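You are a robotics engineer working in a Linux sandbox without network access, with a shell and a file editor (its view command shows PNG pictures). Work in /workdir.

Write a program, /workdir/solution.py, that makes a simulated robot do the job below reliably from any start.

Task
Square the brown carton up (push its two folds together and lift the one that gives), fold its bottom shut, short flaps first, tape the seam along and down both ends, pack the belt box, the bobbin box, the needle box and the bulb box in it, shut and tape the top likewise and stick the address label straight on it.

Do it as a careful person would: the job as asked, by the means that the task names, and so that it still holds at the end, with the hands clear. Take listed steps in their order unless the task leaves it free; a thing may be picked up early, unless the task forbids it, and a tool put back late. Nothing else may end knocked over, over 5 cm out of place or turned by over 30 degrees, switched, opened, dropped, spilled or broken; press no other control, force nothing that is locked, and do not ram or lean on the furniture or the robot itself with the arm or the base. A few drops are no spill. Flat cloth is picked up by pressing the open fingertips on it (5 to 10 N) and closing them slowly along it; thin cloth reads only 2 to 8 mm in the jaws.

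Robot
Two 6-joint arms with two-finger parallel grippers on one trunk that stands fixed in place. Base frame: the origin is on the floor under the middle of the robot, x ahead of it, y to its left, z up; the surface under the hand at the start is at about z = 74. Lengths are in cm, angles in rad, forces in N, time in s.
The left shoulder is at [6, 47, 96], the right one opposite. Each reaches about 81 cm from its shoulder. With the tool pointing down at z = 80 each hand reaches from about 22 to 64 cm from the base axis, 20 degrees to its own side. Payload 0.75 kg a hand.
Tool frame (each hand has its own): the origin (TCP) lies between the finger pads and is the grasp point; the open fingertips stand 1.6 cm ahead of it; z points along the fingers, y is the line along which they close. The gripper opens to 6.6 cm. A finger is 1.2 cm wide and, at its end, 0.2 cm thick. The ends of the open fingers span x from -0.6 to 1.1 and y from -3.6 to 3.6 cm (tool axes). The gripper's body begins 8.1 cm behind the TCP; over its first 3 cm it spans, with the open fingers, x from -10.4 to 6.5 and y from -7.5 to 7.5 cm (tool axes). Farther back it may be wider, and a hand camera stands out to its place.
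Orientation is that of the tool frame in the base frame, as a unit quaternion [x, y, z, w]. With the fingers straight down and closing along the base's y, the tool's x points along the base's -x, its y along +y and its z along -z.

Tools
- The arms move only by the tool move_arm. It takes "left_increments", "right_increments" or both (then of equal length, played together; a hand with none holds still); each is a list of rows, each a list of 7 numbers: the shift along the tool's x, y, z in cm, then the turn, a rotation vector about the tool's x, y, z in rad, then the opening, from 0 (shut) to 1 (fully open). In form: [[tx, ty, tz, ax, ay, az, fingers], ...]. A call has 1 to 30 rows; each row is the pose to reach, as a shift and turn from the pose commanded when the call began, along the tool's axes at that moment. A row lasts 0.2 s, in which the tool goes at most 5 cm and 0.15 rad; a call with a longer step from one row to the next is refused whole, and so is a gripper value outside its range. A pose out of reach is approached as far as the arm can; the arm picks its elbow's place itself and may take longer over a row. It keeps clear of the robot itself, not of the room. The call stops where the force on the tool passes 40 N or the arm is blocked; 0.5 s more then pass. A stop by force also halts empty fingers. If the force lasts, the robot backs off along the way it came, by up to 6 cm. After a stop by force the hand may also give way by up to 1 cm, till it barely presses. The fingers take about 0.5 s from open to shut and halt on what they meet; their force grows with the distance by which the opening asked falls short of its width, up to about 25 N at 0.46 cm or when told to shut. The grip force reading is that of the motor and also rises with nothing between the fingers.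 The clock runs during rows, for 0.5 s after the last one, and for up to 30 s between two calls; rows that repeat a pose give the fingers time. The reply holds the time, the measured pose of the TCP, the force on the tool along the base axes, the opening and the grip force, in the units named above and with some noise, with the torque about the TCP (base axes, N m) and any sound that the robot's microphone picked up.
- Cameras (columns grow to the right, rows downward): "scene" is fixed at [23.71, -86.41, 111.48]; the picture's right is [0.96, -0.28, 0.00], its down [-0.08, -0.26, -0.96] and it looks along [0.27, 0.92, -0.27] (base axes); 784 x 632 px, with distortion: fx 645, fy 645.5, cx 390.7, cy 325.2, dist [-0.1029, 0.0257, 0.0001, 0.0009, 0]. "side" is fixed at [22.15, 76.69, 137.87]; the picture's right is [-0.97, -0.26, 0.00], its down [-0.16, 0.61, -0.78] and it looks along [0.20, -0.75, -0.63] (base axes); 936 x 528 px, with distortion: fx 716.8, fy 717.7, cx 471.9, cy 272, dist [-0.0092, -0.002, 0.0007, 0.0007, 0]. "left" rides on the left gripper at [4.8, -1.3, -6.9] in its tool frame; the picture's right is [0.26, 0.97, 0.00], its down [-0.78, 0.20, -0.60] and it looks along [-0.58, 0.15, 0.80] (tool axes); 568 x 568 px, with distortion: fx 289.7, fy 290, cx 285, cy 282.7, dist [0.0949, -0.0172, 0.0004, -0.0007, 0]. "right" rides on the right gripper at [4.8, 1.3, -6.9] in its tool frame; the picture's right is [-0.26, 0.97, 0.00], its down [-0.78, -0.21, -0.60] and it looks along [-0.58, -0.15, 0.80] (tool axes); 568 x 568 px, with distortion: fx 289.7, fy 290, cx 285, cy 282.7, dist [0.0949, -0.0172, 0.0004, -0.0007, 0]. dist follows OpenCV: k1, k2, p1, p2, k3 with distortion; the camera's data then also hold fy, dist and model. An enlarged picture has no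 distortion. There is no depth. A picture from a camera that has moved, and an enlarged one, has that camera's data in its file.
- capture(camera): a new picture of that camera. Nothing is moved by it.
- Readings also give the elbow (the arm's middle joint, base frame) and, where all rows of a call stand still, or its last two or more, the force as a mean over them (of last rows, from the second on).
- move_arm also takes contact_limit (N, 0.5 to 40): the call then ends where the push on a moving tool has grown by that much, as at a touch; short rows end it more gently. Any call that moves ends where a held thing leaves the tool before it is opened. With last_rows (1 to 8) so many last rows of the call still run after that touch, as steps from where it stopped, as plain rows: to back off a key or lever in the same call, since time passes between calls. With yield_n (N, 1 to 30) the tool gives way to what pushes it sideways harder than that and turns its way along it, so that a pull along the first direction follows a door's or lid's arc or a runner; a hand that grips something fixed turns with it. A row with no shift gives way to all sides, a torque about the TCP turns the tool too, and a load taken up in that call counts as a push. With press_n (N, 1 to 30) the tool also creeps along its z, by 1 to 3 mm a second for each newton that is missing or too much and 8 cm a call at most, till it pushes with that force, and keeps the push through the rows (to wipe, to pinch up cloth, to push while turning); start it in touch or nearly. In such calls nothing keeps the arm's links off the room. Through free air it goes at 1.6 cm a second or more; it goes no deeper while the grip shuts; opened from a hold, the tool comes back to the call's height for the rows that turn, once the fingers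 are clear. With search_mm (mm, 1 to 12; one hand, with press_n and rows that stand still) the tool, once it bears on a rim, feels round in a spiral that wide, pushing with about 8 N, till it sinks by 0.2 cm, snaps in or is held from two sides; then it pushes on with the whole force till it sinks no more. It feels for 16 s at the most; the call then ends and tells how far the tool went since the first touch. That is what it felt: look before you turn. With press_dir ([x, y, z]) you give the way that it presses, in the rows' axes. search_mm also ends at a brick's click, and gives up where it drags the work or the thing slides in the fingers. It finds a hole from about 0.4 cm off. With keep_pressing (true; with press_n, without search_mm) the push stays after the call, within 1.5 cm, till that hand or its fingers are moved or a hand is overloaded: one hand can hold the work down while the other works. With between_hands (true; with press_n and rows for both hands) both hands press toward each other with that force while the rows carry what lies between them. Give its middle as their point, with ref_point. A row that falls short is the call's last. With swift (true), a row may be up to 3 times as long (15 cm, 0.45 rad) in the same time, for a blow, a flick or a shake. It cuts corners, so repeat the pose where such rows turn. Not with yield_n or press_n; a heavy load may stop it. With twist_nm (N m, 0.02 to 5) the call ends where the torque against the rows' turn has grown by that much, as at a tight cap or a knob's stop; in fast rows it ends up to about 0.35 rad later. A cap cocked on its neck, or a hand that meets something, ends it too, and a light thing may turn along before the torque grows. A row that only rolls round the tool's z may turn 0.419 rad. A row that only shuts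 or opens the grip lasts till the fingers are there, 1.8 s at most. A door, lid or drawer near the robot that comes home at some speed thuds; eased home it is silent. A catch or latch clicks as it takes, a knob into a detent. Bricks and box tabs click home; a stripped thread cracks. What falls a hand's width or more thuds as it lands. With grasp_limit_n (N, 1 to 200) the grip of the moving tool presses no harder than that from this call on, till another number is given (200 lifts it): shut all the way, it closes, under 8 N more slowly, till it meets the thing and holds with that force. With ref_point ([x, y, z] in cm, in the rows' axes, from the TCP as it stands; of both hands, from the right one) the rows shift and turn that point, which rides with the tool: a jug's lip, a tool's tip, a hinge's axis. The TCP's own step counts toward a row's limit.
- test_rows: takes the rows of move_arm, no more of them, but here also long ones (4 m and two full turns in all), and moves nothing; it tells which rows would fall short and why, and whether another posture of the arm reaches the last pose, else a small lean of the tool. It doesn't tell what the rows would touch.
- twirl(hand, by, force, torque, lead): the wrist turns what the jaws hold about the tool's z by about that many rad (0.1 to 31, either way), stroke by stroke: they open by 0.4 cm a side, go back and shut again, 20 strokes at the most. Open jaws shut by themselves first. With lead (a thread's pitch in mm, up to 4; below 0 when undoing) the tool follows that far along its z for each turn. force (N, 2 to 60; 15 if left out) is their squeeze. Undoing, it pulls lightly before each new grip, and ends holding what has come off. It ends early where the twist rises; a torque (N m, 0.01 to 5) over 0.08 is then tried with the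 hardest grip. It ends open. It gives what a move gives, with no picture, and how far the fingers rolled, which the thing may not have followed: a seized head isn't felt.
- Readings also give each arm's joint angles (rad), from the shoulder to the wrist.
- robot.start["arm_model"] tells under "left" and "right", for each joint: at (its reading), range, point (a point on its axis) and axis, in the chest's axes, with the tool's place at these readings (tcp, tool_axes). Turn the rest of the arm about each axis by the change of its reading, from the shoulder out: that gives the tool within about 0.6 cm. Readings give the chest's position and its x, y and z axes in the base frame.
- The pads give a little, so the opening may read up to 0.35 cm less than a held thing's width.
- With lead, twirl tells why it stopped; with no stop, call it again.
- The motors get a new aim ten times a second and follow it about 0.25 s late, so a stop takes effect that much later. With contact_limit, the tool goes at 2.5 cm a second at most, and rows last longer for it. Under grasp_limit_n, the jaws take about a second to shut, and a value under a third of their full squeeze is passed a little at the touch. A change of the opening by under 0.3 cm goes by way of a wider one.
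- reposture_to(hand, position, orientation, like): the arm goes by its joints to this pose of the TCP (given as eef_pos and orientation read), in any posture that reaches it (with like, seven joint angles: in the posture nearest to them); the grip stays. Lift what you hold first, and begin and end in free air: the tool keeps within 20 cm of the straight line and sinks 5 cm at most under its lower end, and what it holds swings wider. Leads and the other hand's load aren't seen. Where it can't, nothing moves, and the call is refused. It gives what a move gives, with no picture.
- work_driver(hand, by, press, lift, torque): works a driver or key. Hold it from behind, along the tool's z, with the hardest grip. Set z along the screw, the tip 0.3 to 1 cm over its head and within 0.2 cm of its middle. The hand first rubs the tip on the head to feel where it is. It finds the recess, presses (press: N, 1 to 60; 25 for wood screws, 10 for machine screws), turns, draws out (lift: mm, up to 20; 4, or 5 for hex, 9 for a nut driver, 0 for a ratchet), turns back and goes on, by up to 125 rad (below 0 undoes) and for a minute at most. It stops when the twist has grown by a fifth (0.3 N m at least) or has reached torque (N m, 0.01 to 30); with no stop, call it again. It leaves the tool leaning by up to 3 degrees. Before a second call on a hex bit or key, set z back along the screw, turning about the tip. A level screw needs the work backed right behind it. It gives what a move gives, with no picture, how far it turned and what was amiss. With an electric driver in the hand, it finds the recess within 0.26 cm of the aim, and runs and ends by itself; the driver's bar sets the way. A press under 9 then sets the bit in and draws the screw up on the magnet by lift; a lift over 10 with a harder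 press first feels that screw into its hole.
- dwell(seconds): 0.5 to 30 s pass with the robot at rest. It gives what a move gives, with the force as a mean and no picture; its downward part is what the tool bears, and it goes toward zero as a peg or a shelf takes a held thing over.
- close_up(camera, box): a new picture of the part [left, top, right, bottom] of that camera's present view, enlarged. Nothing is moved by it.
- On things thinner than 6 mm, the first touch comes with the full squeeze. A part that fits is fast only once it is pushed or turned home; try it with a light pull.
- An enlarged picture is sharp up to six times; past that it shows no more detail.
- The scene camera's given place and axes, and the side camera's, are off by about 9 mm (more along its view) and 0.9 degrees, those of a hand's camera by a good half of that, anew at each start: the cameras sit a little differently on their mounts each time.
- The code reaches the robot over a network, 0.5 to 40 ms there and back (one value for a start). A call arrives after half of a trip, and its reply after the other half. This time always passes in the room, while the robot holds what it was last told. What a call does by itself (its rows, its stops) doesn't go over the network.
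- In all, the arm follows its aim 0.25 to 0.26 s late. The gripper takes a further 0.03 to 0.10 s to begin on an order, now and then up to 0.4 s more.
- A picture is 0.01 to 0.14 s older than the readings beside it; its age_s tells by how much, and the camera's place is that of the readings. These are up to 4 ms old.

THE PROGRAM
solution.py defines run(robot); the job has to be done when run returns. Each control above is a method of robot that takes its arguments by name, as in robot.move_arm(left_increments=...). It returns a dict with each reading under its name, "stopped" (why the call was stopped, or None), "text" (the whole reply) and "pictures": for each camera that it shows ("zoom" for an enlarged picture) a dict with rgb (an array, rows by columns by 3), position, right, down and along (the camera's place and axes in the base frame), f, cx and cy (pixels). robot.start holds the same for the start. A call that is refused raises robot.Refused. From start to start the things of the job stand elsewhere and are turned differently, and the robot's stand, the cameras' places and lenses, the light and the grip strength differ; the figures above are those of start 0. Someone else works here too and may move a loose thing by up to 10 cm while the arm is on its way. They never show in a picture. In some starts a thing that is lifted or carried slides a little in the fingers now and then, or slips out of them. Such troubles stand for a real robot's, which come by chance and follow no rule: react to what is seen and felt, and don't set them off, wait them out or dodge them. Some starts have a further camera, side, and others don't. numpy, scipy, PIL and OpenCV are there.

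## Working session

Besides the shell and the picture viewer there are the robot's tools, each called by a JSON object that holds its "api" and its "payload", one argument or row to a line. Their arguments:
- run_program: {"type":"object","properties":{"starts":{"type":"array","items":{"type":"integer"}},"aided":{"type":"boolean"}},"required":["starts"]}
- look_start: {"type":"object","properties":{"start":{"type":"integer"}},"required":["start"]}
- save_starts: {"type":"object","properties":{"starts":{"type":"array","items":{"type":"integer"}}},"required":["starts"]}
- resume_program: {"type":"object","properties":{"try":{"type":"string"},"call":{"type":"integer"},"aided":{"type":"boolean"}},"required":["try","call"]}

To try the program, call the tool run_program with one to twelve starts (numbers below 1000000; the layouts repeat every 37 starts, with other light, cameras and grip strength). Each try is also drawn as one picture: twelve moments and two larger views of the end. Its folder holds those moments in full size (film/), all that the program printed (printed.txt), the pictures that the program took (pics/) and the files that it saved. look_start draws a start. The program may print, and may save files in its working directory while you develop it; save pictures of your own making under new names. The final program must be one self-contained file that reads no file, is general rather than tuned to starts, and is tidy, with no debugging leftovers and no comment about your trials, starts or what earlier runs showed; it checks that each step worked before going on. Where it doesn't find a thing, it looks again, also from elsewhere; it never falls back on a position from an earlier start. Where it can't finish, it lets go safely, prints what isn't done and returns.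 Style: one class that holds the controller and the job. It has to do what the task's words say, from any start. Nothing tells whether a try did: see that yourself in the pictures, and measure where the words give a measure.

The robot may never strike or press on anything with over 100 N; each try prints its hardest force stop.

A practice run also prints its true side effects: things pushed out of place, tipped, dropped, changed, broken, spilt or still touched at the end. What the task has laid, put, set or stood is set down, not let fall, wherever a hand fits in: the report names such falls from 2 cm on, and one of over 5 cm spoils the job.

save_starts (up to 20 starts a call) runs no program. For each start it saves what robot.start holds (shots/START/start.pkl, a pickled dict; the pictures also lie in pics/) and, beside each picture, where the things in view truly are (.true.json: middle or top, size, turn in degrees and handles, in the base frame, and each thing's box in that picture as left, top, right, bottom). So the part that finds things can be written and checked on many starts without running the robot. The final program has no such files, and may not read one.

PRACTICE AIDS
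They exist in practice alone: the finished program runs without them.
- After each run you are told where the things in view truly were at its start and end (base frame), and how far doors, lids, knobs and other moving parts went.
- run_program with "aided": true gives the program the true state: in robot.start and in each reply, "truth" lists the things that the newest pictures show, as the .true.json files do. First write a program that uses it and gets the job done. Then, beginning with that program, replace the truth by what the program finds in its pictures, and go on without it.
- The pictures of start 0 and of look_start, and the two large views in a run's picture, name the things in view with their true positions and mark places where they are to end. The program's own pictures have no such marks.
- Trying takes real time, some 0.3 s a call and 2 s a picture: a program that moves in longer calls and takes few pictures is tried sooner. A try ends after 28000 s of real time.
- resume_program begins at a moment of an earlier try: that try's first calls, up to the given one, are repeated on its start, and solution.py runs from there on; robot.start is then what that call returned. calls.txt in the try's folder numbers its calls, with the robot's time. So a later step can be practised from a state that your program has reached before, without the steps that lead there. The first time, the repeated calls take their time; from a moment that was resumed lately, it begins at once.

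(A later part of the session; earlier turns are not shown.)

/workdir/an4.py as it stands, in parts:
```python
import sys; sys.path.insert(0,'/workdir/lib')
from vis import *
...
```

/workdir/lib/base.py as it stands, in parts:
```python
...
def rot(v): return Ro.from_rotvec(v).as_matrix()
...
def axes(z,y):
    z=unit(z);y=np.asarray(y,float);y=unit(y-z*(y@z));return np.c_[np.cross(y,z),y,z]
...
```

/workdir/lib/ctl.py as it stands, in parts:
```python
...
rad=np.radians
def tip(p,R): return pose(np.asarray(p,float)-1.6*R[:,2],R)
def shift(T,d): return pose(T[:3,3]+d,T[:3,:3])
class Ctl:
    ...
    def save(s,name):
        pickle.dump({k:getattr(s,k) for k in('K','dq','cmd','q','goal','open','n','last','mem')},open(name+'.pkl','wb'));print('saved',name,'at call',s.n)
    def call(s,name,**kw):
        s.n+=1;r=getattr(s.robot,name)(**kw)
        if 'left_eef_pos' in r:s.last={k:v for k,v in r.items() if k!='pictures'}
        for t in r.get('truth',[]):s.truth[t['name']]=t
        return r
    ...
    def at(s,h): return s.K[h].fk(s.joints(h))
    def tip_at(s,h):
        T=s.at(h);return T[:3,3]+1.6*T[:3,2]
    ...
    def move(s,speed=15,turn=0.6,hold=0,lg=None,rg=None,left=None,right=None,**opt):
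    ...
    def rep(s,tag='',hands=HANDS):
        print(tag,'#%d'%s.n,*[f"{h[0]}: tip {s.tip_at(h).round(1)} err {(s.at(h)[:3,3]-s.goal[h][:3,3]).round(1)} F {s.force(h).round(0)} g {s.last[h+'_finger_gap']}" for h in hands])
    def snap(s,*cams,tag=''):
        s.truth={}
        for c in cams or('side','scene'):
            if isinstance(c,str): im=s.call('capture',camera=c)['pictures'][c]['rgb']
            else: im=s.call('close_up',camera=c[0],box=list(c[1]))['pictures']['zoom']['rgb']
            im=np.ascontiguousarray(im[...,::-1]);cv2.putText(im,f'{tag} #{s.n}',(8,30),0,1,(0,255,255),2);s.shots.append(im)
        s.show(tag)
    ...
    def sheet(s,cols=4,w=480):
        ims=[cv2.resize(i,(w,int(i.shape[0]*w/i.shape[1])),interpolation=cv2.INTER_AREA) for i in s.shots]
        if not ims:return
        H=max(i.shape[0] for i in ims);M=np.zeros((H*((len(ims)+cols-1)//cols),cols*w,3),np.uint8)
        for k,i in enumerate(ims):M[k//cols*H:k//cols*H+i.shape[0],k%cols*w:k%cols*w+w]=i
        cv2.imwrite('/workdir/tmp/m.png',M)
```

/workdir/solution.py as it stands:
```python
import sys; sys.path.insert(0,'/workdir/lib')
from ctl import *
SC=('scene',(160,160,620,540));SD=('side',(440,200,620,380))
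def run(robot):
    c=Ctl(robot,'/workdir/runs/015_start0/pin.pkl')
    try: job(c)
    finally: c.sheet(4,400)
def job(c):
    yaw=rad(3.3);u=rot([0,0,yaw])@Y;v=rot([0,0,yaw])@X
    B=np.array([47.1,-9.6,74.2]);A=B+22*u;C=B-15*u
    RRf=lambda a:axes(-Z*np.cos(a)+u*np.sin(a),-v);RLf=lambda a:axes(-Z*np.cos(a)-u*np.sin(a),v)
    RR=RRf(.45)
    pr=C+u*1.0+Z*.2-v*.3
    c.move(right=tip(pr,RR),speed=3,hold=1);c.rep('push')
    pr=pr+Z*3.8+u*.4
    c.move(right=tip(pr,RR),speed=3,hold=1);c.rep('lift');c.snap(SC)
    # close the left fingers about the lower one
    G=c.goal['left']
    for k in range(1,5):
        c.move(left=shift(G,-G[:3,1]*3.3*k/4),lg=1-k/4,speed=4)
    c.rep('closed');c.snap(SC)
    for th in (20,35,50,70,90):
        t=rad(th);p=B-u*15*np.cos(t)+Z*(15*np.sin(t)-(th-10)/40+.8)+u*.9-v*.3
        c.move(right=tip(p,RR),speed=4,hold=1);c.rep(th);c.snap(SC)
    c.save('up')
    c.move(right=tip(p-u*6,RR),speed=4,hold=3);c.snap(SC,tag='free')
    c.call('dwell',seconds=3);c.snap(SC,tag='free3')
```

View /workdir/tmp/m.png

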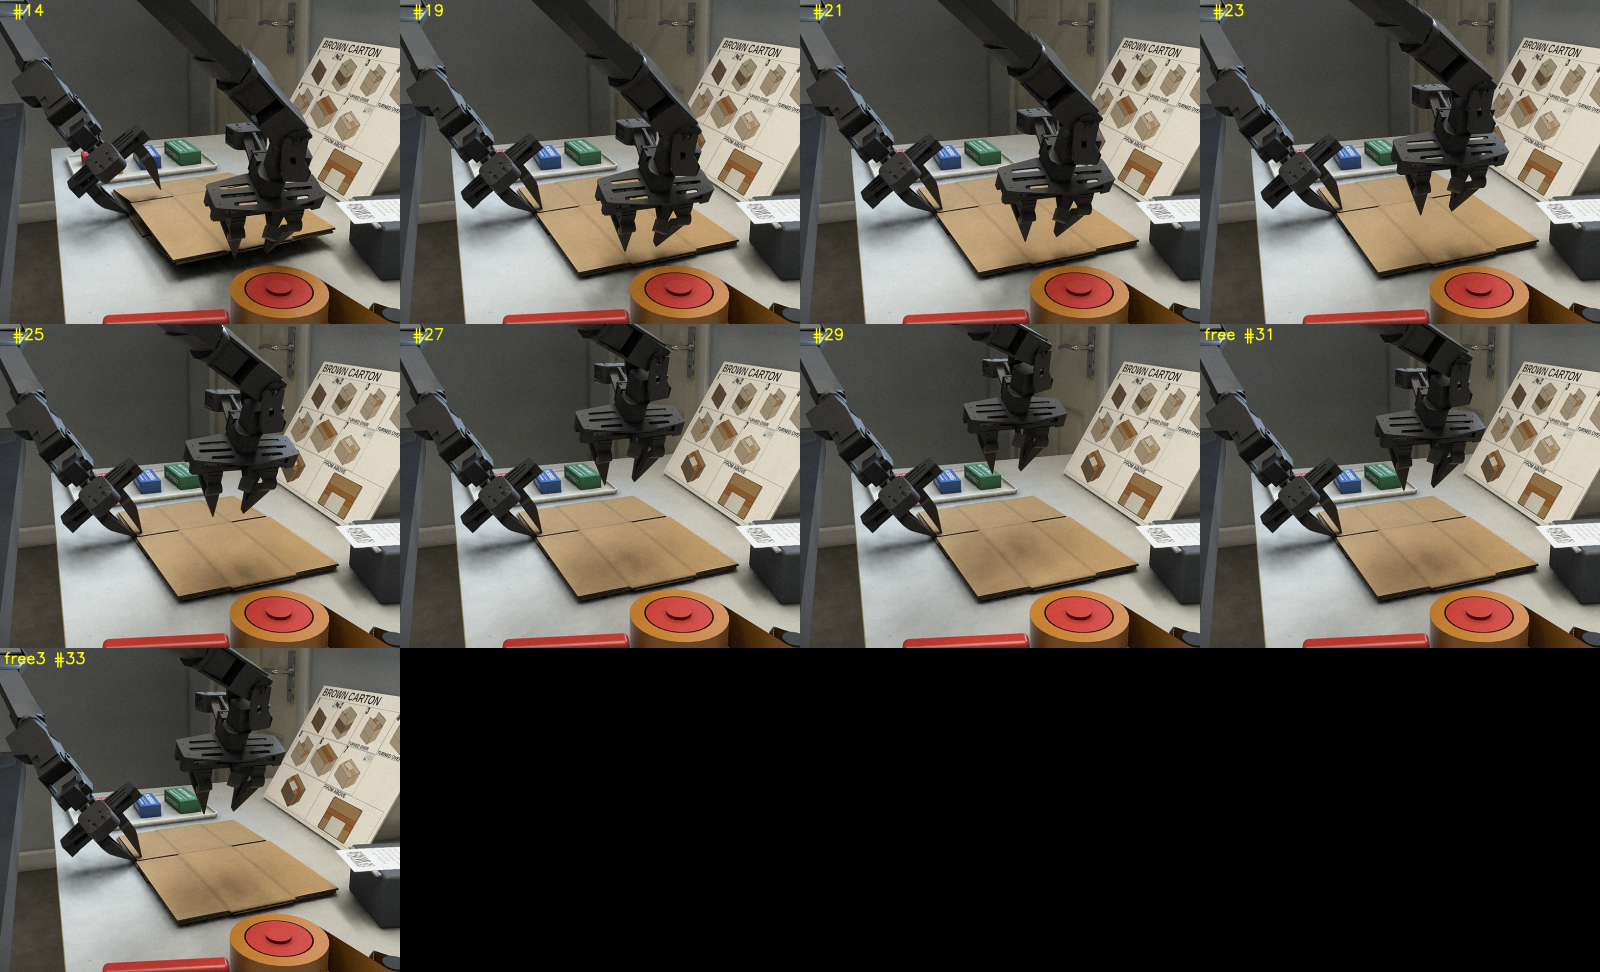

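```bash
cd /workdir; for r in 007 008 009; do echo == $r; sed -n '/def job/,$p' runs/${r}_start0/solution.py | head -24; done; cat runs/007_start0/printed.txt | cut -c1-200
```

```text
== 007
def job(c):
    yaw=rad(3.3);u=rot([0,0,yaw])@Y;v=rot([0,0,yaw])@X
    B=np.array([47.1,-9.6,74.2]);A=B+22*u
    RL=axes(-Z*np.cos(.45)-u*np.sin(.45),u);RRf=lambda a:axes(-Z*np.cos(a)+u*np.sin(a),u);RR=RRf(.2)
    C=B-15*u
    c.move(left=tip(A+u*1.5+Z*6,RL),right=tip(C-u*2+Z*6,RR),lg=0,rg=0)
    c.move(left=tip(A+u*1.5+Z*0.0,RL),right=tip(C-u*2+Z*0.0,RR),speed=6,hold=1);c.rep('down')
    c.move(left=tip(A+u*0.0+Z*0.0,RL),right=tip(C+u*0.8+Z*0.2,RR),speed=3,hold=1);c.rep('push');c.snap(SC)
    arc=lambda t,r=14:tip(B+r*(-u*np.cos(rad(t))+Z*np.sin(rad(t)))+Z*.2,RRf(.2+rad(t)*.4))
    for a,b in((0,10),(10,25),(25,55),(55,90)):
        c.move(right=[arc(t) for t in np.linspace(a,b,6)[1:]],speed=5);c.rep('arc');c.snap(SC)
    c.save('sq90')
    for a,b in((90,70),(70,50),(50,30)):
        c.move(right=[arc(t) for t in np.linspace(a,b,6)[1:]],speed=5);c.rep('arc');c.snap(SC)
== 008
== 009
down #2 l: tip [45.6 13.7 74.5] err [-0.2 -0.2  0.3] F [-8.  4.  4.] g 0.0 r: tip [ 48.3 -26.3  74.7] err [0.2 0.2 0.5] F [1. 0. 3.] g 0.0
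push #3 l: tip [46.1 13.1 74.4] err [0.3 0.7 0.2] F [-11.  10.   6.] g 0.0 r: tip [ 48.3 -24.8  74.5] err [ 0.4 -1.   0.1] F [-9. -9.  5.] g 0.0
   T  carton[46.5, 1.9, 74.2]y-86.0t0 btf:0 bw:178 lbf:0 ltf:0 lw:2 rbf:0 rtf:0 rw:2
arc #5 l: tip [46.1 13.1 74.4] err [0.3 0.7 0.2] F [-10.  11.   6.] g 0.0 r: tip [ 48.2 -24.6  75.8] err [ 0.3 -1.2 -1. ] F [11. -1. -6.] g 0.0
   T  carton[46.5, 2.0, 74.6]y-86.0t2 btf:0 bw:178 lbf:0 ltf:0 lw:2 rbf:0 rtf:0 rw:2
arc #7 l: tip [46.2 13.2 74.4] err [0.4 0.8 0.2] F [-10.  11.   6.] g 0.0 r: tip [ 48.4 -24.1  79.2] err [ 0.6 -1.8 -1.1] F [ 8. -4. -4.] g 0.0
   T  carton[46.6, 2.1, 75.6]y-86.0t7 bw:178 ftf:0 lbf:0 ltf:0 lw:2 rbf:0 rtf:0 rw:2
arc #9 l: tip [46.4 13.5 74.4] err [0.6 1.1 0.2] F [-9. 12.  9.] g 0.0 r: tip [ 49.9 -22.6  84.9] err [ 2.3 -4.9 -0.9] F [  2. -18.   2.] g 0.0
   T  carton[47.2, 2.7, 77.3]y-83.0t16 bw:178 ftf:0 lbf:0 ltf:0 lw:2 rbf:0 rtf:0 rw:2
   ! 11 ['stops so far: 1', 'stopped in row 5 (right hand): the arm was blocked (hand on something outside); the commanded pose is now the measured one']
arc #11 l: tip [46.4 13.5 74.4] err [0.6 1.2 0.2] F [0. 0. 0.] g 0.0 r: tip [ 51.6 -21.9  87.1] err [0. 0. 0.] F [ 2. -1.  0.] g 0.0
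   T  carton[47.7, 3.0, 77.9]y-81.0t20 bw:178 ftf:0 lbf:0 ltf:0 lw:2 rbf:0 rtf:0 rw:2
saved sq90 at call 12
   ! 13 ['stops so far: 2', 'stopped in row 11 (right hand): the arm was blocked (hand on something outside); the commanded pose is now the measured one']
arc #13 l: tip [46.5 14.1 74.4] err [0.7 1.7 0.2] F [-0.  1.  1.] g 0.0 r: tip [ 52.8 -20.8  88.2] err [0. 0. 0.] F [ 1. -0. -1.] g 0.0
   T  carton[48.2, 3.7, 78.2]y-79.0t22 bw:178 ftf:0 lbf:0 ltf:0 lw:2 rbf:0 rtf:0 rw:2
   ! 15 ['stops so far: 2']
arc #15 l: tip [46.8 14.8 74.4] err [1.  2.4 0.3] F [0. 4. 4.] g 0.0 r: tip [ 49.3 -21.3  85.1] err [ 1.7 -2.7 -0. ] F [ 7. -9.  2.] g 0.0
   T  carton[47.3, 4.0, 77.3]y-85.0t16 bw:178 ftf:0 lbf:0 ltf:0 lw:2 rbf:0 rtf:0 rw:2
   ! 17 ['stops so far: 2']
arc #17 l: tip [47.  14.8 74.5] err [1.2 2.4 0.3] F [0. 3. 3.] g 0.0 r: tip [ 48.3 -22.3  82. ] err [ 0.5 -0.6  0.6] F [ 1. -3.  4.] g 0.0
   T  carton[47.1, 3.7, 76.4]y-87.0t12 bw:178 ftf:0 lbf:0 ltf:0 lw:2 rbf:0 rtf:0 rw:2
```

```bash
cd /workdir; cat > solution.py <<'EOF'
import sys; sys.path.insert(0,'/workdir/lib')
from ctl import *
SC=('scene',(260,300,580,540));SD=('side',(340,240,520,340))
def run(robot):
    c=Ctl(robot)
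    try: job(c)
    finally: c.sheet(4,400)
def job(c):
    yaw=rad(3.3);u=rot([0,0,yaw])@Y;v=rot([0,0,yaw])@X
    B=np.array([47.1,-9.6,74.2]);A=B+22*u;C=B-15*u
    a=.5;RL=axes(-Z*np.cos(a)-u*np.sin(a),u);RR=axes(-Z*np.cos(.2)+u*np.sin(.2),u)
    low=lambda p:tip(p-RL[:,1]*3.4,RL)
    c.move(left=low(A+u*1.5+Z*6),right=tip(C-u*2+Z*6,RR),lg=1,rg=0)
    c.move(left=low(A+u*1.5-Z*.4),right=tip(C-u*2+Z*0.0,RR),speed=6,hold=1);c.rep('down')
    pl=A-u*.3-Z*.3-v*.3;pr=C+u*1.5+Z*.2-v*.5
    c.move(left=low(pl),right=tip(pr,RR),speed=3,hold=1);c.rep('push');c.snap(SC,'left')
    pr=pr+Z*2.5
    c.move(right=tip(pr,RR),speed=3,hold=1);c.rep('lift');c.snap(SC)
    for k in range(4):
        pl=pl-u*.6-v*.35+Z*.1;pr=pr+u*.9-v*.45+Z*.35
        r=c.move(left=low(pl),right=tip(pr,RR),speed=3,hold=3);c.rep('more');c.snap(SC)
        if r['stopped']:break
EOF
```

```text
(no output)
```

{"api": "run_program", "payload": {
  "starts": [0],
  "aided": true
}}

```text
start 0: the program ran to its end; ended at 15 s after 15 calls; force stops 0; side effects: pk carton is still touched; pk carton back is still touched; picture: runs/018_start0/film.png
truly, at the start (base frame, cm): brown carton middle [46.5, 1.4, 74.2], turned -87.0 degrees; belt box middle [52.2, 27.6, 75.9], turned -84.0 degrees; brown carton inside top [42.0, 1.1, 81.8], turned -87.0 degrees; bobbin box middle [43.8, 26.5, 75.8], turned -89.0 degrees; needle box middle [33.5, 30.6, 75.6], turned 2.0 degrees; bulb box middle [34.1, 22.1, 76.1], turned 7.0 degrees; address label middle [67.2, -27.2, 81.5], turned -101.0 degrees; brown carton back bottom flap middle [38.5, -14.1, 75.1], turned to 0.0 degrees (shut 90.0, open 0.0); brown carton right bottom flap middle [39.0, -17.6, 74.4], turned to -0.0 degrees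 (shut 90.0, open 0.0); brown carton back wall middle [47.3, -13.6, 75.1], turned to 178.0 degrees (shut 90.0, open 0.0); brown carton front bottom flap middle [37.6, 0.9, 74.2], turned to 0.0 degrees (shut 90.0, open 0.0); brown carton right wall middle [47.5, -17.1, 74.4], turned to 2.0 degrees (shut 90.0, open 0.0); brown carton left bottom flap middle [37.8, 4.4, 74.8], turned to 0.0 degrees (shut 90.0, open 0.0); order tray middle [42.3, 26.9, 74.6], turned -86.0 degrees; brown carton left wall middle [46.3, 4.9, 74.8], turned to 2.0 degrees (shut 90.0, open 0.0); brown carton back top flap middle [56.2, -13.1, 75.1], turned to 0.0 degrees (shut 90.0, open 0.0)
truly, at the end (base frame, cm): brown carton middle [46.6, 2.1, 74.9], turned -88.0 degrees; belt box middle [52.2, 27.6, 75.9], turned -84.0 degrees; brown carton inside top [42.2, 2.4, 82.6], turned -88.0 degrees; bobbin box middle [43.8, 26.5, 75.8], turned -89.0 degrees; needle box middle [33.5, 30.6, 75.6], turned 2.0 degrees; bulb box middle [34.1, 22.1, 76.1], turned 7.0 degrees; address label middle [67.2, -27.2, 81.5], turned -101.0 degrees; brown carton left wall middle [46.5, 5.6, 75.3], turned to 2.0 degrees (shut 90.0, open 0.0); brown carton right wall middle [47.4, -16.4, 76.4], turned to 2.0 degrees (shut 90.0, open 0.0); brown carton left top flap middle [55.0, 6.0, 75.3], turned to 0.0 degrees (shut 90.0, open 0.0); brown carton left bottom flap middle [38.0, 5.3, 75.3], turned to 0.0 degrees (shut 90.0, open 0.0); brown carton back wall middle [47.3, -12.8, 76.8], turned to 178.0 degrees (shut 90.0, open 0.0); brown carton right top flap middle [55.9, -16.0, 76.4], turned to -0.0 degrees (shut 90.0, open 0.0); brown carton right bottom flap middle [38.9, -16.7, 76.4], turned to -0.0 degrees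 (shut 90.0, open 0.0); brown carton front top flap middle [55.5, 2.4, 74.9], turned to 0.0 degrees (shut 90.0, open 0.0); brown carton front bottom flap middle [37.8, 1.7, 74.9], turned to 0.0 degrees (shut 90.0, open 0.0)
truly, parts that move: brown carton back bottom flap turns from 90 (shut) to 0 (open) degrees: 0 at the start, 0 to 0 on the way, 0 at the end; brown carton right bottom flap turns from 90 (shut) to 0 (open) degrees: -0 at the start, -0 to -0 on the way, -0 at the end; brown carton back wall turns from 90 (shut) to 0 (open) degrees: 178 at the start, 178 to 178 on the way, 178 at the end; brown carton front bottom flap turns from 90 (shut) to 0 (open) degrees: 0 at the start, 0 to 0 on the way, 0 at the end; brown carton right wall turns from 90 (shut) to 0 (open) degrees: 2 at the start, 2 to 2 on the way, 2 at the end; brown carton left bottom flap turns from 90 (shut) to 0 (open) degrees: 0 at the start, 0 to 0 on the way, 0 at the end; brown carton left wall turns from 90 (shut) to 0 (open) degrees: 2 at the start, 2 to 2 on the way, 2 at the end; brown carton back top flap turns from 90 (shut) to 0 (open) degrees: 0 at the start, 0 to 0 on the way, 0 at the end
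down #2 l: tip [46.  10.6 76.1] err [ 0.1 -0.3  0.6] F [-8.  4.  7.] g 6.61 r: tip [ 48.2 -26.3  74.7] err [0.1 0.3 0.5] F [1. 1. 3.] g 0.0
push #3 l: tip [46.6 10.3 76.1] err [0.9 1.2 0.5] F [-11.  13.  10.] g 6.61 r: tip [ 47.8 -24.6  74.6] err [ 0.5 -1.5  0.2] F [ -9. -10.   4.] g 0.0
   T  carton[46.7, 2.1, 74.2]y-87.0t0 bw:178 fbf:0 ftf:0 lbf:0 ltf:0 lw:2 rbf:-0 rtf:-0 rw:2
lift #6 l: tip [46.6 10.2 76. ] err [0.8 1.1 0.5] F [-10.  12.  10.] g 6.61 r: tip [ 47.4 -24.6  75.8] err [ 0.  -1.5 -1.1] F [ 2. -5. -6.] g 0.0
   T  carton[46.6, 2.1, 74.5]y-88.0t2 bw:178 fbf:0 ftf:0 lbf:0 ltf:0 lw:2 rbf:-0 rtf:-0 rw:2
more #8 l: tip [46.6 10.2 76. ] err [1.2 1.7 0.3] F [-12.  16.  11.] g 6.61 r: tip [ 47.3 -24.6  76.1] err [ 0.5 -2.3 -1.2] F [ 4. -7. -6.] g 0.0
   T  carton[46.6, 2.1, 74.6]y-88.0t2 bw:178 fbf:0 ftf:0 lbf:0 ltf:0 lw:2 rbf:-0 rtf:-0 rw:2
more #10 l: tip [46.7 10.2 75.9] err [1.6 2.4 0.2] F [-12.  19.  12.] g 6.61 r: tip [ 47.4 -24.5  76.5] err [ 1.1 -3.1 -1.1] F [ 8. -9. -6.] g 0.0
   T  carton[46.6, 2.1, 74.8]y-88.0t3 bw:178 fbf:0 ftf:0 lbf:0 ltf:0 lw:2 rbf:-0 rtf:-0 rw:2
more #12 l: tip [46.8 10.2 76. ] err [2.  2.9 0.2] F [-13.  22.  12.] g 6.61 r: tip [ 47.5 -24.5  76.8] err [ 1.7 -4.  -1.1] F [ 11. -11.  -6.] g 0.0
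   T  carton[46.7, 2.1, 74.8]y-87.0t3 bw:178 fbf:0 ftf:0 lbf:0 ltf:0 lw:2 rbf:-0 rtf:-0 rw:2
more #14 l: tip [46.7 10.1 76. ] err [2.2 3.5 0. ] F [-13.  25.  15.] g 6.61 r: tip [ 47.5 -24.5  77.1] err [ 2.2 -4.8 -1.2] F [ 13. -13.  -5.] g 0.0
   T  carton[46.6, 2.1, 74.9]y-88.0t4 bw:178 fbf:0 ftf:0 lbf:0 ltf:0 lw:2 rbf:-0 rtf:-0 rw:2
```

```bash
cd /workdir
cat > solution.py <<'EOF'
import sys; sys.path.insert(0,'/workdir/lib')
from ctl import *
SC=('scene',(200,240,600,540));SD=('side',(440,200,620,380))
def run(robot):
    c=Ctl(robot)
    try: job(c)
    finally: c.sheet(4,400)
def job(c):
    yaw=rad(3.3);u=rot([0,0,yaw])@Y;v=rot([0,0,yaw])@X
    B=np.array([47.1,-9.6,74.2]);A=B+22*u;C=B-15*u
    RRf=lambda a:axes(-Z*np.cos(a)+u*np.sin(a),u)
    rt=lambda p,a:tip(p+RRf(a)[:,1]*3.4,RRf(a))
    a=rad(48);RL=axes(v*np.sin(a)-Z*np.cos(a),v)
    low=lambda p:tip(p+RL[:,1]*3.4,RL)
    E=A-u*12.5-v*12.65;E[2]=74
    c.move(left=low(E-v*1.5+Z*5),right=rt(C-u*1.5+Z*6,.5),lg=1,rg=1)
    c.move(left=low(E-v*1.5+Z*1.2),right=rt(C-u*1.5-Z*.4,.5),speed=6,hold=1);c.rep('down')
    lt=lambda:(c.tip_at('left')-c.at('left')[:3,1]*3.4).round(2)
    c.move(left=low(E+v*1.0+Z*1.0),speed=3,hold=1);print(lt())
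    c.move(left=low(E+v*1.0-Z*.6),speed=3,hold=1);print(lt());c.rep('pin');c.snap(SC)
    pr=C+u*1.0-Z*.2+v*.2
    c.move(right=rt(pr,.5),speed=3,hold=1);c.rep('push');c.snap('right');c.save('pin')
    pr=pr+Z*2.5
    c.move(right=rt(pr,.55),speed=3,hold=1);c.rep('lift');c.snap(SC)
    pr=pr+Z*3+u*.5
    c.move(right=rt(pr,.85),speed=3,hold=1);c.rep('lift');c.snap(SC,'right');c.save('ajar')
    c.move(left=[shift(c.goal['left'],Z*2.2-u*.3),shift(c.goal['left'],Z*3-v*3)],speed=3,hold=2);c.snap(SC,tag='unpin')
    c.call('dwell',seconds=3);c.snap(SC,'right',tag='free3');c.save('free')
EOF
```

```text
(no output)
```

{"api": "run_program", "payload": {
  "starts": [0],
  "aided": true
}}

```text
start 0: the program ran to its end; ended at 21 s after 17 calls; force stops 0; side effects: pk carton right is still touched; picture: runs/019_start0/film.png
truly, at the start (base frame, cm): brown carton middle [46.5, 1.4, 74.2], turned -87.0 degrees; belt box middle [52.2, 27.6, 75.9], turned -84.0 degrees; brown carton inside top [42.0, 1.1, 81.8], turned -87.0 degrees; bobbin box middle [43.8, 26.5, 75.8], turned -89.0 degrees; needle box middle [33.5, 30.6, 75.6], turned 2.0 degrees; bulb box middle [34.1, 22.1, 76.1], turned 7.0 degrees; address label middle [67.2, -27.2, 81.5], turned -101.0 degrees; brown carton back bottom flap middle [38.5, -14.1, 75.1], turned to 0.0 degrees (shut 90.0, open 0.0); brown carton right bottom flap middle [39.0, -17.6, 74.4], turned to -0.0 degrees (shut 90.0, open 0.0); brown carton back wall middle [47.3, -13.6, 75.1], turned to 178.0 degrees (shut 90.0, open 0.0); brown carton front bottom flap middle [37.6, 0.9, 74.2], turned to 0.0 degrees (shut 90.0, open 0.0); brown carton right wall middle [47.5, -17.1, 74.4], turned to 2.0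 degrees (shut 90.0, open 0.0); brown carton left bottom flap middle [37.8, 4.4, 74.8], turned to 0.0 degrees (shut 90.0, open 0.0); order tray middle [42.3, 26.9, 74.6], turned -86.0 degrees; brown carton left wall middle [46.3, 4.9, 74.8], turned to 2.0 degrees (shut 90.0, open 0.0); brown carton back top flap middle [56.2, -13.1, 75.1], turned to 0.0 degrees (shut 90.0, open 0.0)
truly, at the end (base frame, cm): brown carton middle [46.9, 2.1, 75.0], turned -86.0 degrees; belt box middle [52.2, 27.6, 75.9], turned -84.0 degrees; brown carton inside top [42.4, 2.4, 82.7], turned -86.0 degrees; bobbin box middle [43.8, 26.5, 75.8], turned -89.0 degrees; needle box middle [33.5, 30.6, 75.6], turned 2.0 degrees; bulb box middle [34.1, 22.1, 76.1], turned 7.0 degrees; address label middle [67.2, -27.2, 81.5], turned -101.0 degrees; brown carton front bottom flap middle [38.1, 1.6, 75.0], turned to 0.3 degrees (shut 90.0, open 0.0); brown carton right wall middle [48.0, -16.1, 77.7], turned to 9.3 degrees (shut 90.0, open 0.0); brown carton left bottom flap middle [38.2, 5.3, 76.3], turned to -0.1 degrees (shut 90.0, open 0.0); brown carton back wall middle [47.8, -12.4, 79.0], turned to 170.7 degrees (shut 90.0, open 0.0); brown carton right top flap middle [56.5, -15.6, 77.7], turned to -0.0 degrees (shut 90.0, open 0.0); brown carton right bottom flap middle [39.6, -16.6, 77.7], turned to -0.0 degrees (shut 90.0, open 0.0); brown carton back top flap middle [56.7, -11.8, 79.0], turned to 0.0 degrees (shut 90.0, open 0.0); brown carton back bottom flap middle [38.9, -12.9, 79.0], turned to 0.0 degrees (shut 90.0, open 0.0); brown carton left wall middle [46.7, 5.9, 76.3], turned to 9.3 degrees (shut 90.0, open 0.0)
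truly, parts that move: brown carton back bottom flap turns from 90 (shut) to 0 (open) degrees: 0 at the start, 0 to 0 on the way, 0 at the end; brown carton right bottom flap turns from 90 (shut) to 0 (open) degrees: -0 at the start, -0 to -0 on the way, -0 at the end; brown carton back wall turns from 90 (shut) to 0 (open) degrees: 178 at the start, 160.8 to 178 on the way, 170.7 at the end; brown carton front bottom flap turns from 90 (shut) to 0 (open) degrees: 0 at the start, -0.1 to 0.7 on the way, 0.3 at the end; brown carton right wall turns from 90 (shut) to 0 (open) degrees: 2 at the start, 2 to 19.2 on the way, 9.3 at the end; brown carton left bottom flap turns from 90 (shut) to 0 (open) degrees: 0 at the start, -0.1 to 0.4 on the way, -0.1 at the end; brown carton left wall turns from 90 (shut) to 0 (open) degrees: 2 at the start, 2 to 19.2 on the way, 9.3 at the end; brown carton back top flap turns from 90 (shut) to 0 (open) degrees: 0 at the start, 0 to 0 on the way, 0 at the end
down #2 l: tip [35.1 -0.5 77.9] err [0.4 0.2 0.2] F [-3. 11.  4.] g 6.61 r: tip [ 47.9 -22.5  76.1] err [0.  0.6 0.7] F [1. 1. 4.] g 6.61
[34.82 -0.62 75.03]
[35.22 -1.14 74.66]
pin #4 l: tip [37.4 -1.  77.2] err [ 0.2 -0.4  1.3] F [-6. 12. 13.] g 6.46 r: tip [ 47.9 -22.5  76.1] err [0.  0.5 0.7] F [-4. -0.  4.] g 6.54
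   T  carton[47.1, 1.2, 74.2]y-88.0t0 bbf:0 btf:0 bw:178 fbf:-0.1 lbf:-0.1 lw:2 rbf:-0 rtf:-0 rw:2
push #6 l: tip [37.5 -1.  77.2] err [ 0.3 -0.4  1.2] F [-5. 11. 13.] g 6.46 r: tip [ 48.5 -22.   76.1] err [ 0.6 -1.4  0.5] F [ -8. -10.   7.] g 6.61
   T  carton[47.1, 1.3, 74.2]y-87.0t0 bbf:0 btf:0 bw:178 fbf:-0.1 lbf:-0.1 lw:2 rbf:-0 rtf:-0 rw:2
saved pin at call 7
lift #8 l: tip [37.6 -1.  77.3] err [ 0.4 -0.3  1.3] F [-4.  9. 13.] g 6.5 r: tip [ 48.3 -21.7  77.3] err [ 0.4 -1.  -1. ] F [10. -1. -6.] g 6.61
   T  carton[47.1, 1.4, 74.2]y-87.0t0 bbf:0 btf:0 bw:173.1 fbf:-0 lbf:-0.1 lw:6.9 rbf:-0 rtf:-0 rw:6.9
lift #10 l: tip [37.6 -1.  77.3] err [ 0.4 -0.3  1.3] F [-3.  9. 12.] g 6.5 r: tip [ 48.  -21.1  81.2] err [ 0.1 -0.2 -0.9] F [11.  1. -9.] g 6.61
   T  carton[47.1, 1.5, 74.3]y-86.0t1 bbf:0 btf:0 bw:160.8 fbf:0.7 lbf:-0.1 lw:19.2 rbf:-0 rtf:-0 rw:19.2
saved ajar at call 12
   T unpin carton[46.9, 2.1, 75.0]y-86.0t4 bbf:0 btf:0 bw:170.7 fbf:0.3 lbf:-0.1 lw:9.3 rbf:-0 rtf:-0 rw:9.3
   T free3 carton[46.9, 2.1, 75.0]y-86.0t4 bbf:0 btf:0 bw:170.7 fbf:0.3 lbf:-0.1 lw:9.3 rbf:-0 rtf:-0 rw:9.3
saved free at call 17
```

View /workdir/tmp/m.png

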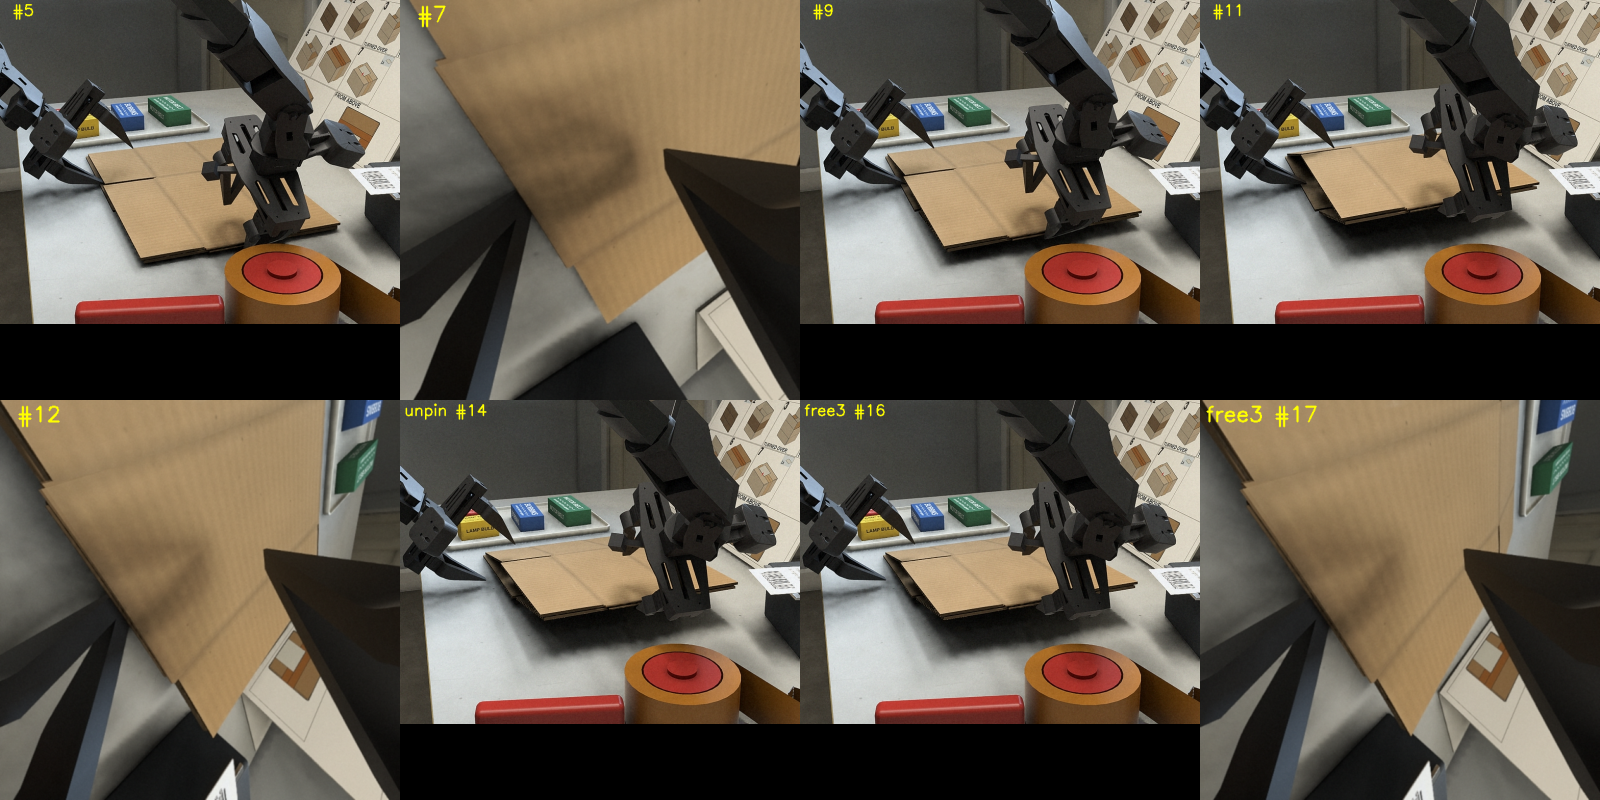

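```bash
cd /workdir
cat > solution.py <<'EOF'
import sys; sys.path.insert(0,'/workdir/lib')
from ctl import *
SC=('scene',(160,160,620,540));SD=('side',(440,200,620,380))
def run(robot):
    c=Ctl(robot,'/workdir/runs/019_start0/free.pkl')
    try: job(c)
    finally: c.sheet(4,400)
def job(c):
    yaw=rad(4);u=rot([0,0,yaw])@Y;v=rot([0,0,yaw])@X
    A=np.array([46.9,2.1,74.2])+11*u;B=A-22*u
    RRf=lambda a:axes(-Z*np.cos(a)+u*np.sin(a),u)
    rt=lambda p,a:tip(p+RRf(a)[:,1]*3.4,RRf(a))
    RL=axes(-Z*np.cos(.3)-u*np.sin(.3),v)
    c.move(left=[shift(c.goal['left'],Z*8),tip(A+u*1.5+Z*10,RL),tip(A+u*1.5+Z*4,RL)],lg=.7)
    c.move(left=[tip(A+u*1.5-Z*.1,RL),tip(A+u*0.2-Z*.1,RL)],speed=5,hold=1);c.rep('stop');c.snap(SC)
    for th in (25,40,55,70):
        t=rad(th);p=B-u*15*np.cos(t)+Z*(15*np.sin(t)+.2)+u*1.1
        c.move(right=rt(p,.85),speed=4,hold=1);c.rep(th);c.snap(SC)
    c.save('up')
    c.move(left=shift(c.goal['left'],u*3+Z*8),speed=6,hold=2);c.snap(SC,tag='nostop')
    for th in (85,100):
        t=rad(th);p=B-u*15*np.cos(t)+Z*(15*np.sin(t)-1)+u*1.1
        c.move(right=rt(p,.85),speed=4,hold=1);c.rep(th);c.snap(SC)
    c.move(right=rt(p-u*6,.85),speed=3,hold=1);c.snap(SC,tag='free')
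EOF
```

```text
(no output)
```

{"api": "resume_program", "payload": {
  "try": "019_start0",
  "call": 17,
  "aided": true
}}

```text
start 0: the program ran to its end; ended at 42 s after 19 calls; force stops 0; side effects: pk carton right is still touched; picture: runs/020_start0/film.png
truly, at the start (base frame, cm): brown carton middle [46.5, 1.4, 74.2], turned -87.0 degrees; belt box middle [52.2, 27.6, 75.9], turned -84.0 degrees; brown carton inside top [42.0, 1.1, 81.8], turned -87.0 degrees; bobbin box middle [43.8, 26.5, 75.8], turned -89.0 degrees; needle box middle [33.5, 30.6, 75.6], turned 2.0 degrees; bulb box middle [34.1, 22.1, 76.1], turned 7.0 degrees; address label middle [67.2, -27.2, 81.5], turned -101.0 degrees; brown carton back bottom flap middle [38.5, -14.1, 75.1], turned to 0.0 degrees (shut 90.0, open 0.0); brown carton right bottom flap middle [39.0, -17.6, 74.4], turned to -0.0 degrees (shut 90.0, open 0.0); brown carton back wall middle [47.3, -13.6, 75.1], turned to 178.0 degrees (shut 90.0, open 0.0); brown carton front bottom flap middle [37.6, 0.9, 74.2], turned to 0.0 degrees (shut 90.0, open 0.0); brown carton right wall middle [47.5, -17.1, 74.4], turned to 2.0 degrees (shut 90.0, open 0.0); brown carton left bottom flap middle [37.8, 4.4, 74.8], turned to 0.0 degrees (shut 90.0, open 0.0); order tray middle [42.3, 26.9, 74.6], turned -86.0 degrees; brown carton left wall middle [46.3, 4.9, 74.8], turned to 2.0 degrees (shut 90.0, open 0.0); brown carton back top flap middle [56.2, -13.1, 75.1], turned to 0.0 degrees (shut 90.0, open 0.0)
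truly, at the end (base frame, cm): brown carton middle [46.7, 9.3, 78.2], turned -86.0 degrees; belt box middle [51.9, 30.3, 75.9], turned -84.0 degrees; brown carton inside top [42.1, 11.7, 85.3], turned -86.0 degrees; bobbin box middle [43.4, 29.2, 75.8], turned -89.0 degrees; needle box middle [33.1, 33.1, 75.6], turned 2.0 degrees; bulb box middle [33.7, 24.7, 76.1], turned 7.0 degrees; address label middle [67.2, -27.2, 81.5], turned -101.0 degrees; brown carton right wall middle [47.9, -7.5, 85.9], turned to 8.3 degrees (shut 90.0, open 0.0); brown carton left wall middle [46.4, 13.1, 78.2], turned to 8.3 degrees (shut 90.0, open 0.0); brown carton back wall middle [47.6, -3.6, 85.9], turned to 171.7 degrees (shut 90.0, open 0.0); brown carton right bottom flap middle [39.4, -8.1, 85.9], turned to -0.0 degrees (shut 90.0, open 0.0); brown carton right top flap middle [56.3, -6.9, 85.9], turned to -0.0 degrees (shut 90.0, open 0.0); brown carton left bottom flap middle [38.0, 12.5, 78.2], turned to -0.1 degrees (shut 90.0, open 0.0); brown carton left top flap middle [54.9, 13.7, 78.2], turned to 0.0 degrees (shut 90.0, open 0.0); brown carton back bottom flap middle [38.7, -4.2, 85.9], turned to 0.0 degrees (shut 90.0, open 0.0); brown carton back top flap middle [56.5, -3.0, 85.9], turned to 0.0 degrees (shut 90.0, open 0.0)
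truly, parts that move: brown carton back bottom flap turns from 90 (shut) to 0 (open) degrees: 0 at the start, 0 to 0 on the way, 0 at the end; brown carton right bottom flap turns from 90 (shut) to 0 (open) degrees: -0 at the start, -0 to -0 on the way, -0 at the end; brown carton back wall turns from 90 (shut) to 0 (open) degrees: 178 at the start, 160.8 to 178 on the way, 171.7 at the end; brown carton front bottom flap turns from 90 (shut) to 0 (open) degrees: 0 at the start, -0.1 to 0.7 on the way, 0.3 at the end; brown carton right wall turns from 90 (shut) to 0 (open) degrees: 2 at the start, 2 to 19.2 on the way, 8.3 at the end; brown carton left bottom flap turns from 90 (shut) to 0 (open) degrees: 0 at the start, -0.1 to 0.4 on the way, -0.1 at the end; brown carton left wall turns from 90 (shut) to 0 (open) degrees: 2 at the start, 2 to 19.2 on the way, 8.3 at the end; brown carton back top flap turns from 90 (shut) to 0 (open) degrees: 0 at the start, 0 to 0 on the way, 0 at the end
stop #19 l: tip [46.8 14.1 74.7] err [0.7 0.8 0.6] F [-11.  11.  10.] g 4.56 r: tip [ 47.9 -20.8  81.5] err [-0.  -0.  -0.6] F [ 6.  2. -5.] g 6.61
   T  carton[46.9, 2.2, 75.0]y-87.0t5 bbf:0 btf:0 bw:170.7 lbf:-0.1 ltf:0 lw:9.3 rbf:-0 rtf:-0 rw:9.3
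25 #21 l: tip [46.9 14.1 74.6] err [0.7 0.8 0.5] F [-9. 11.  9.] g 4.56 r: tip [ 48.2 -19.5  82.3] err [-0.2 -0.4 -1. ] F [-1. -1. -5.] g 6.61
   T  carton[47.0, 2.8, 75.4]y-86.0t6 bbf:0 btf:0 bw:170.7 lbf:-0.1 ltf:0 lw:9.3 rbf:-0 rtf:-0 rw:9.3
40 #23 l: tip [46.9 14.  74.7] err [0.8 0.8 0.6] F [-8.  9.  8.] g 4.56 r: tip [ 48.  -17.4  85.4] err [-0.2 -0.4 -1.2] F [ 1. -1. -7.] g 6.61
   T  carton[47.1, 2.9, 76.6]y-86.0t13 bbf:0 btf:0 bw:170.7 lbf:-0.1 ltf:0 lw:9.3 rbf:-0 rtf:-0 rw:9.3
55 #25 l: tip [46.9 13.9 74.7] err [0.7 0.6 0.6] F [-7.  9.  7.] g 4.6 r: tip [ 48.  -14.4  88.1] err [-0.  -0.3 -1.1] F [ 0. -1. -7.] g 6.61
   T  carton[47.1, 3.0, 77.8]y-86.0t19 bbf:0 btf:0 bw:170.7 lbf:-0.1 ltf:0 lw:9.3 rbf:-0 rtf:-0 rw:9.3
70 #27 l: tip [46.7 13.7 74.6] err [0.6 0.4 0.5] F [-7.  8.  7.] g 4.6 r: tip [ 47.7 -11.   90. ] err [-0.1 -0.4 -1. ] F [-0. -2. -6.] g 6.61
   T  carton[47.0, 3.2, 78.9]y-86.0t25 bbf:0 btf:0 bw:170.7 lbf:-0.1 ltf:0 lw:9.3 rbf:-0 rtf:-0 rw:9.3
saved up at call 28
   T nostop carton[47.0, 3.3, 78.9]y-86.0t25 bbf:0 btf:0 bw:170.7 lbf:-0.1 ltf:0 lw:9.3 rbf:-0 rtf:-0 rw:9.3
85 #31 l: tip [45.7 16.  81.5] err [-0.2 -0.3 -0.6] F [ 7. -4. -4.] g 4.6 r: tip [47.4 -7.  90.7] err [-0.1 -0.2  0. ] F [-10.  -7.  -0.] g 6.61
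   T  carton[46.9, 7.1, 79.1]y-86.0t27 bbf:0 btf:0 bw:171.7 lbf:-0.1 ltf:0 lw:8.3 rbf:-0 rtf:-0 rw:8.3
100 #33 l: tip [45.8 16.  81.6] err [-0.1 -0.3 -0.5] F [ 7. -5. -4.] g 4.6 r: tip [47.5 -3.5 90.8] err [ 0.3 -0.5  0.2] F [-10.  -9.   2.] g 6.61
   T  carton[46.7, 9.9, 79.2]y-86.0t28 bbf:0 btf:0 bw:171.7 lbf:-0.1 ltf:0 lw:8.3 rbf:-0 rtf:-0 rw:8.3
   T free carton[46.7, 9.3, 78.2]y-86.0t21 bbf:0 btf:0 bw:171.7 lbf:-0.1 ltf:0 lw:8.3 rbf:-0 rtf:-0 rw:8.3
```

View /workdir/tmp/m.png

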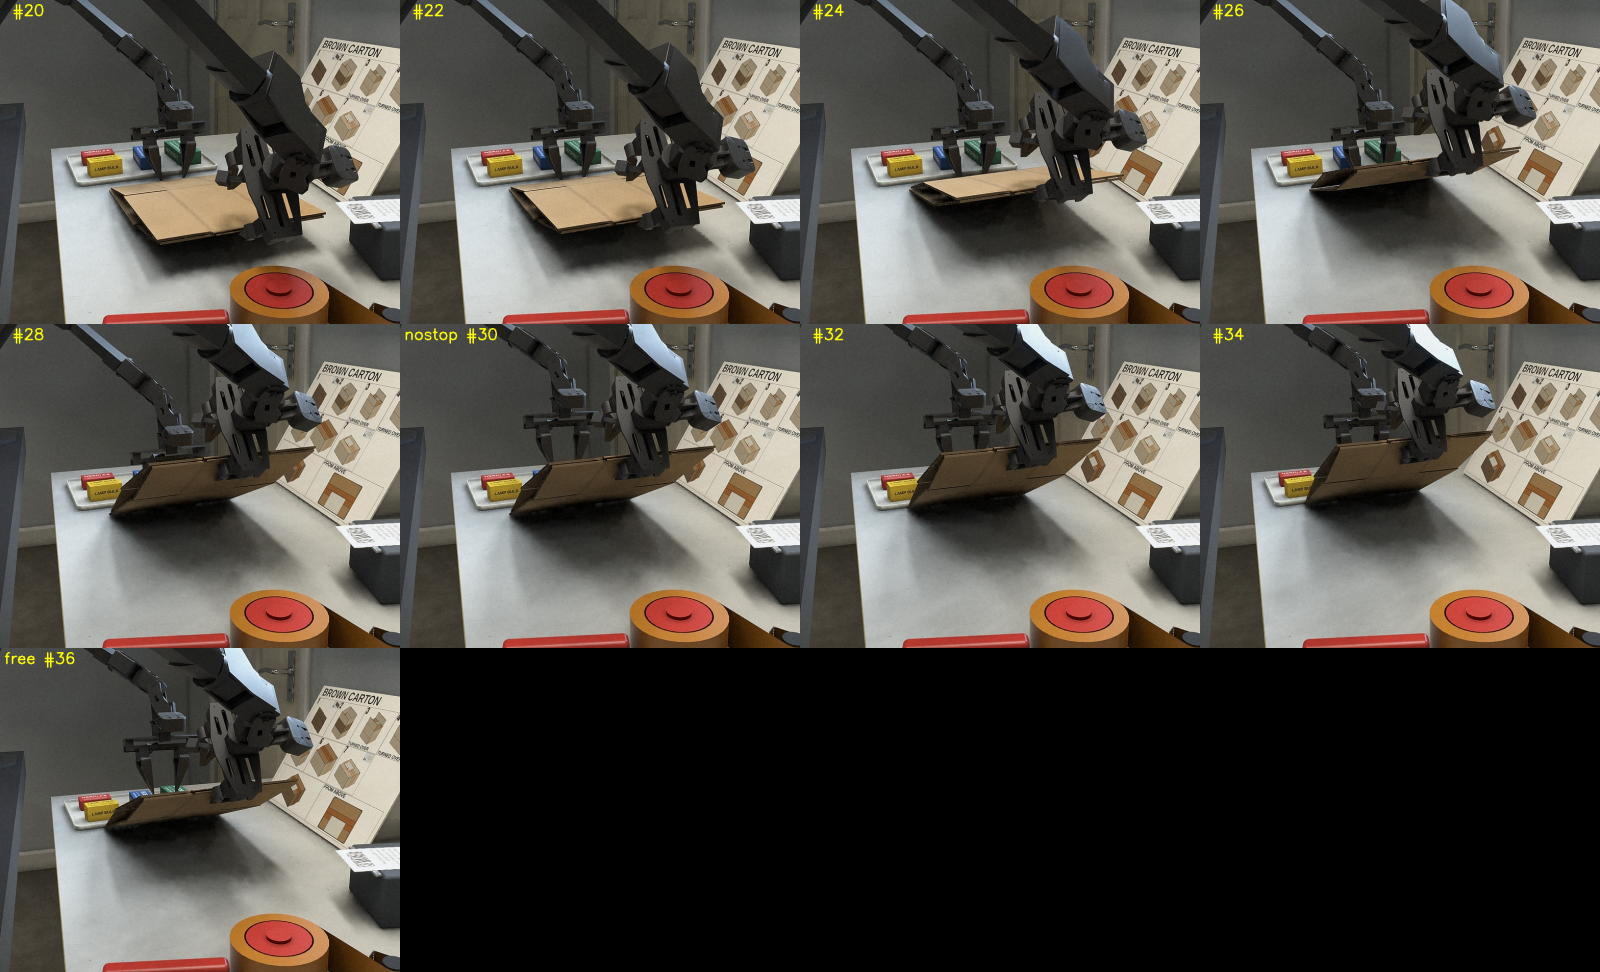

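```bash
cd /workdir; cat > solution.py <<'EOF'
import sys; sys.path.insert(0,'/workdir/lib')
from ctl import *
SC=('scene',(160,160,620,540));SD=('side',(440,200,620,380))
def run(robot):
    c=Ctl(robot,'/workdir/runs/019_start0/free.pkl')
    try: job(c)
    finally: c.sheet(4,400)
def job(c):
    yaw=rad(4);u=rot([0,0,yaw])@Y;v=rot([0,0,yaw])@X
    A=np.array([46.9,2.1,74.2])+11*u;B=A-22*u
    RRf=lambda a:axes(-Z*np.cos(a)+u*np.sin(a),u)
    rt=lambda p,a:tip(p+RRf(a)[:,1]*3.4,RRf(a))
    RL=axes(-Z*np.cos(.3)-u*np.sin(.3),v)
    c.move(left=[shift(c.goal['left'],Z*8),tip(A+u*1.5+Z*10,RL),tip(A+u*1.5+Z*4,RL)],lg=.7)
    c.move(left=[tip(A+u*1.5+Z*.1,RL),tip(A-u*1.0+Z*.3-v*.5,RL)],speed=5,hold=1);c.rep('stop');c.snap(SC)
    for th,d in ((17,2),(18,3),(19,4),(30,4),(45,3.5),(60,3)):
        t=rad(th);p=B-u*15*np.cos(t)+Z*(15*np.sin(t)+.2)+u*d-v*d*.3
        c.move(right=rt(p,.5),speed=4,hold=1);c.rep(th);c.snap(SC)
    c.save('up')
EOF
```

```text
(no output)
```

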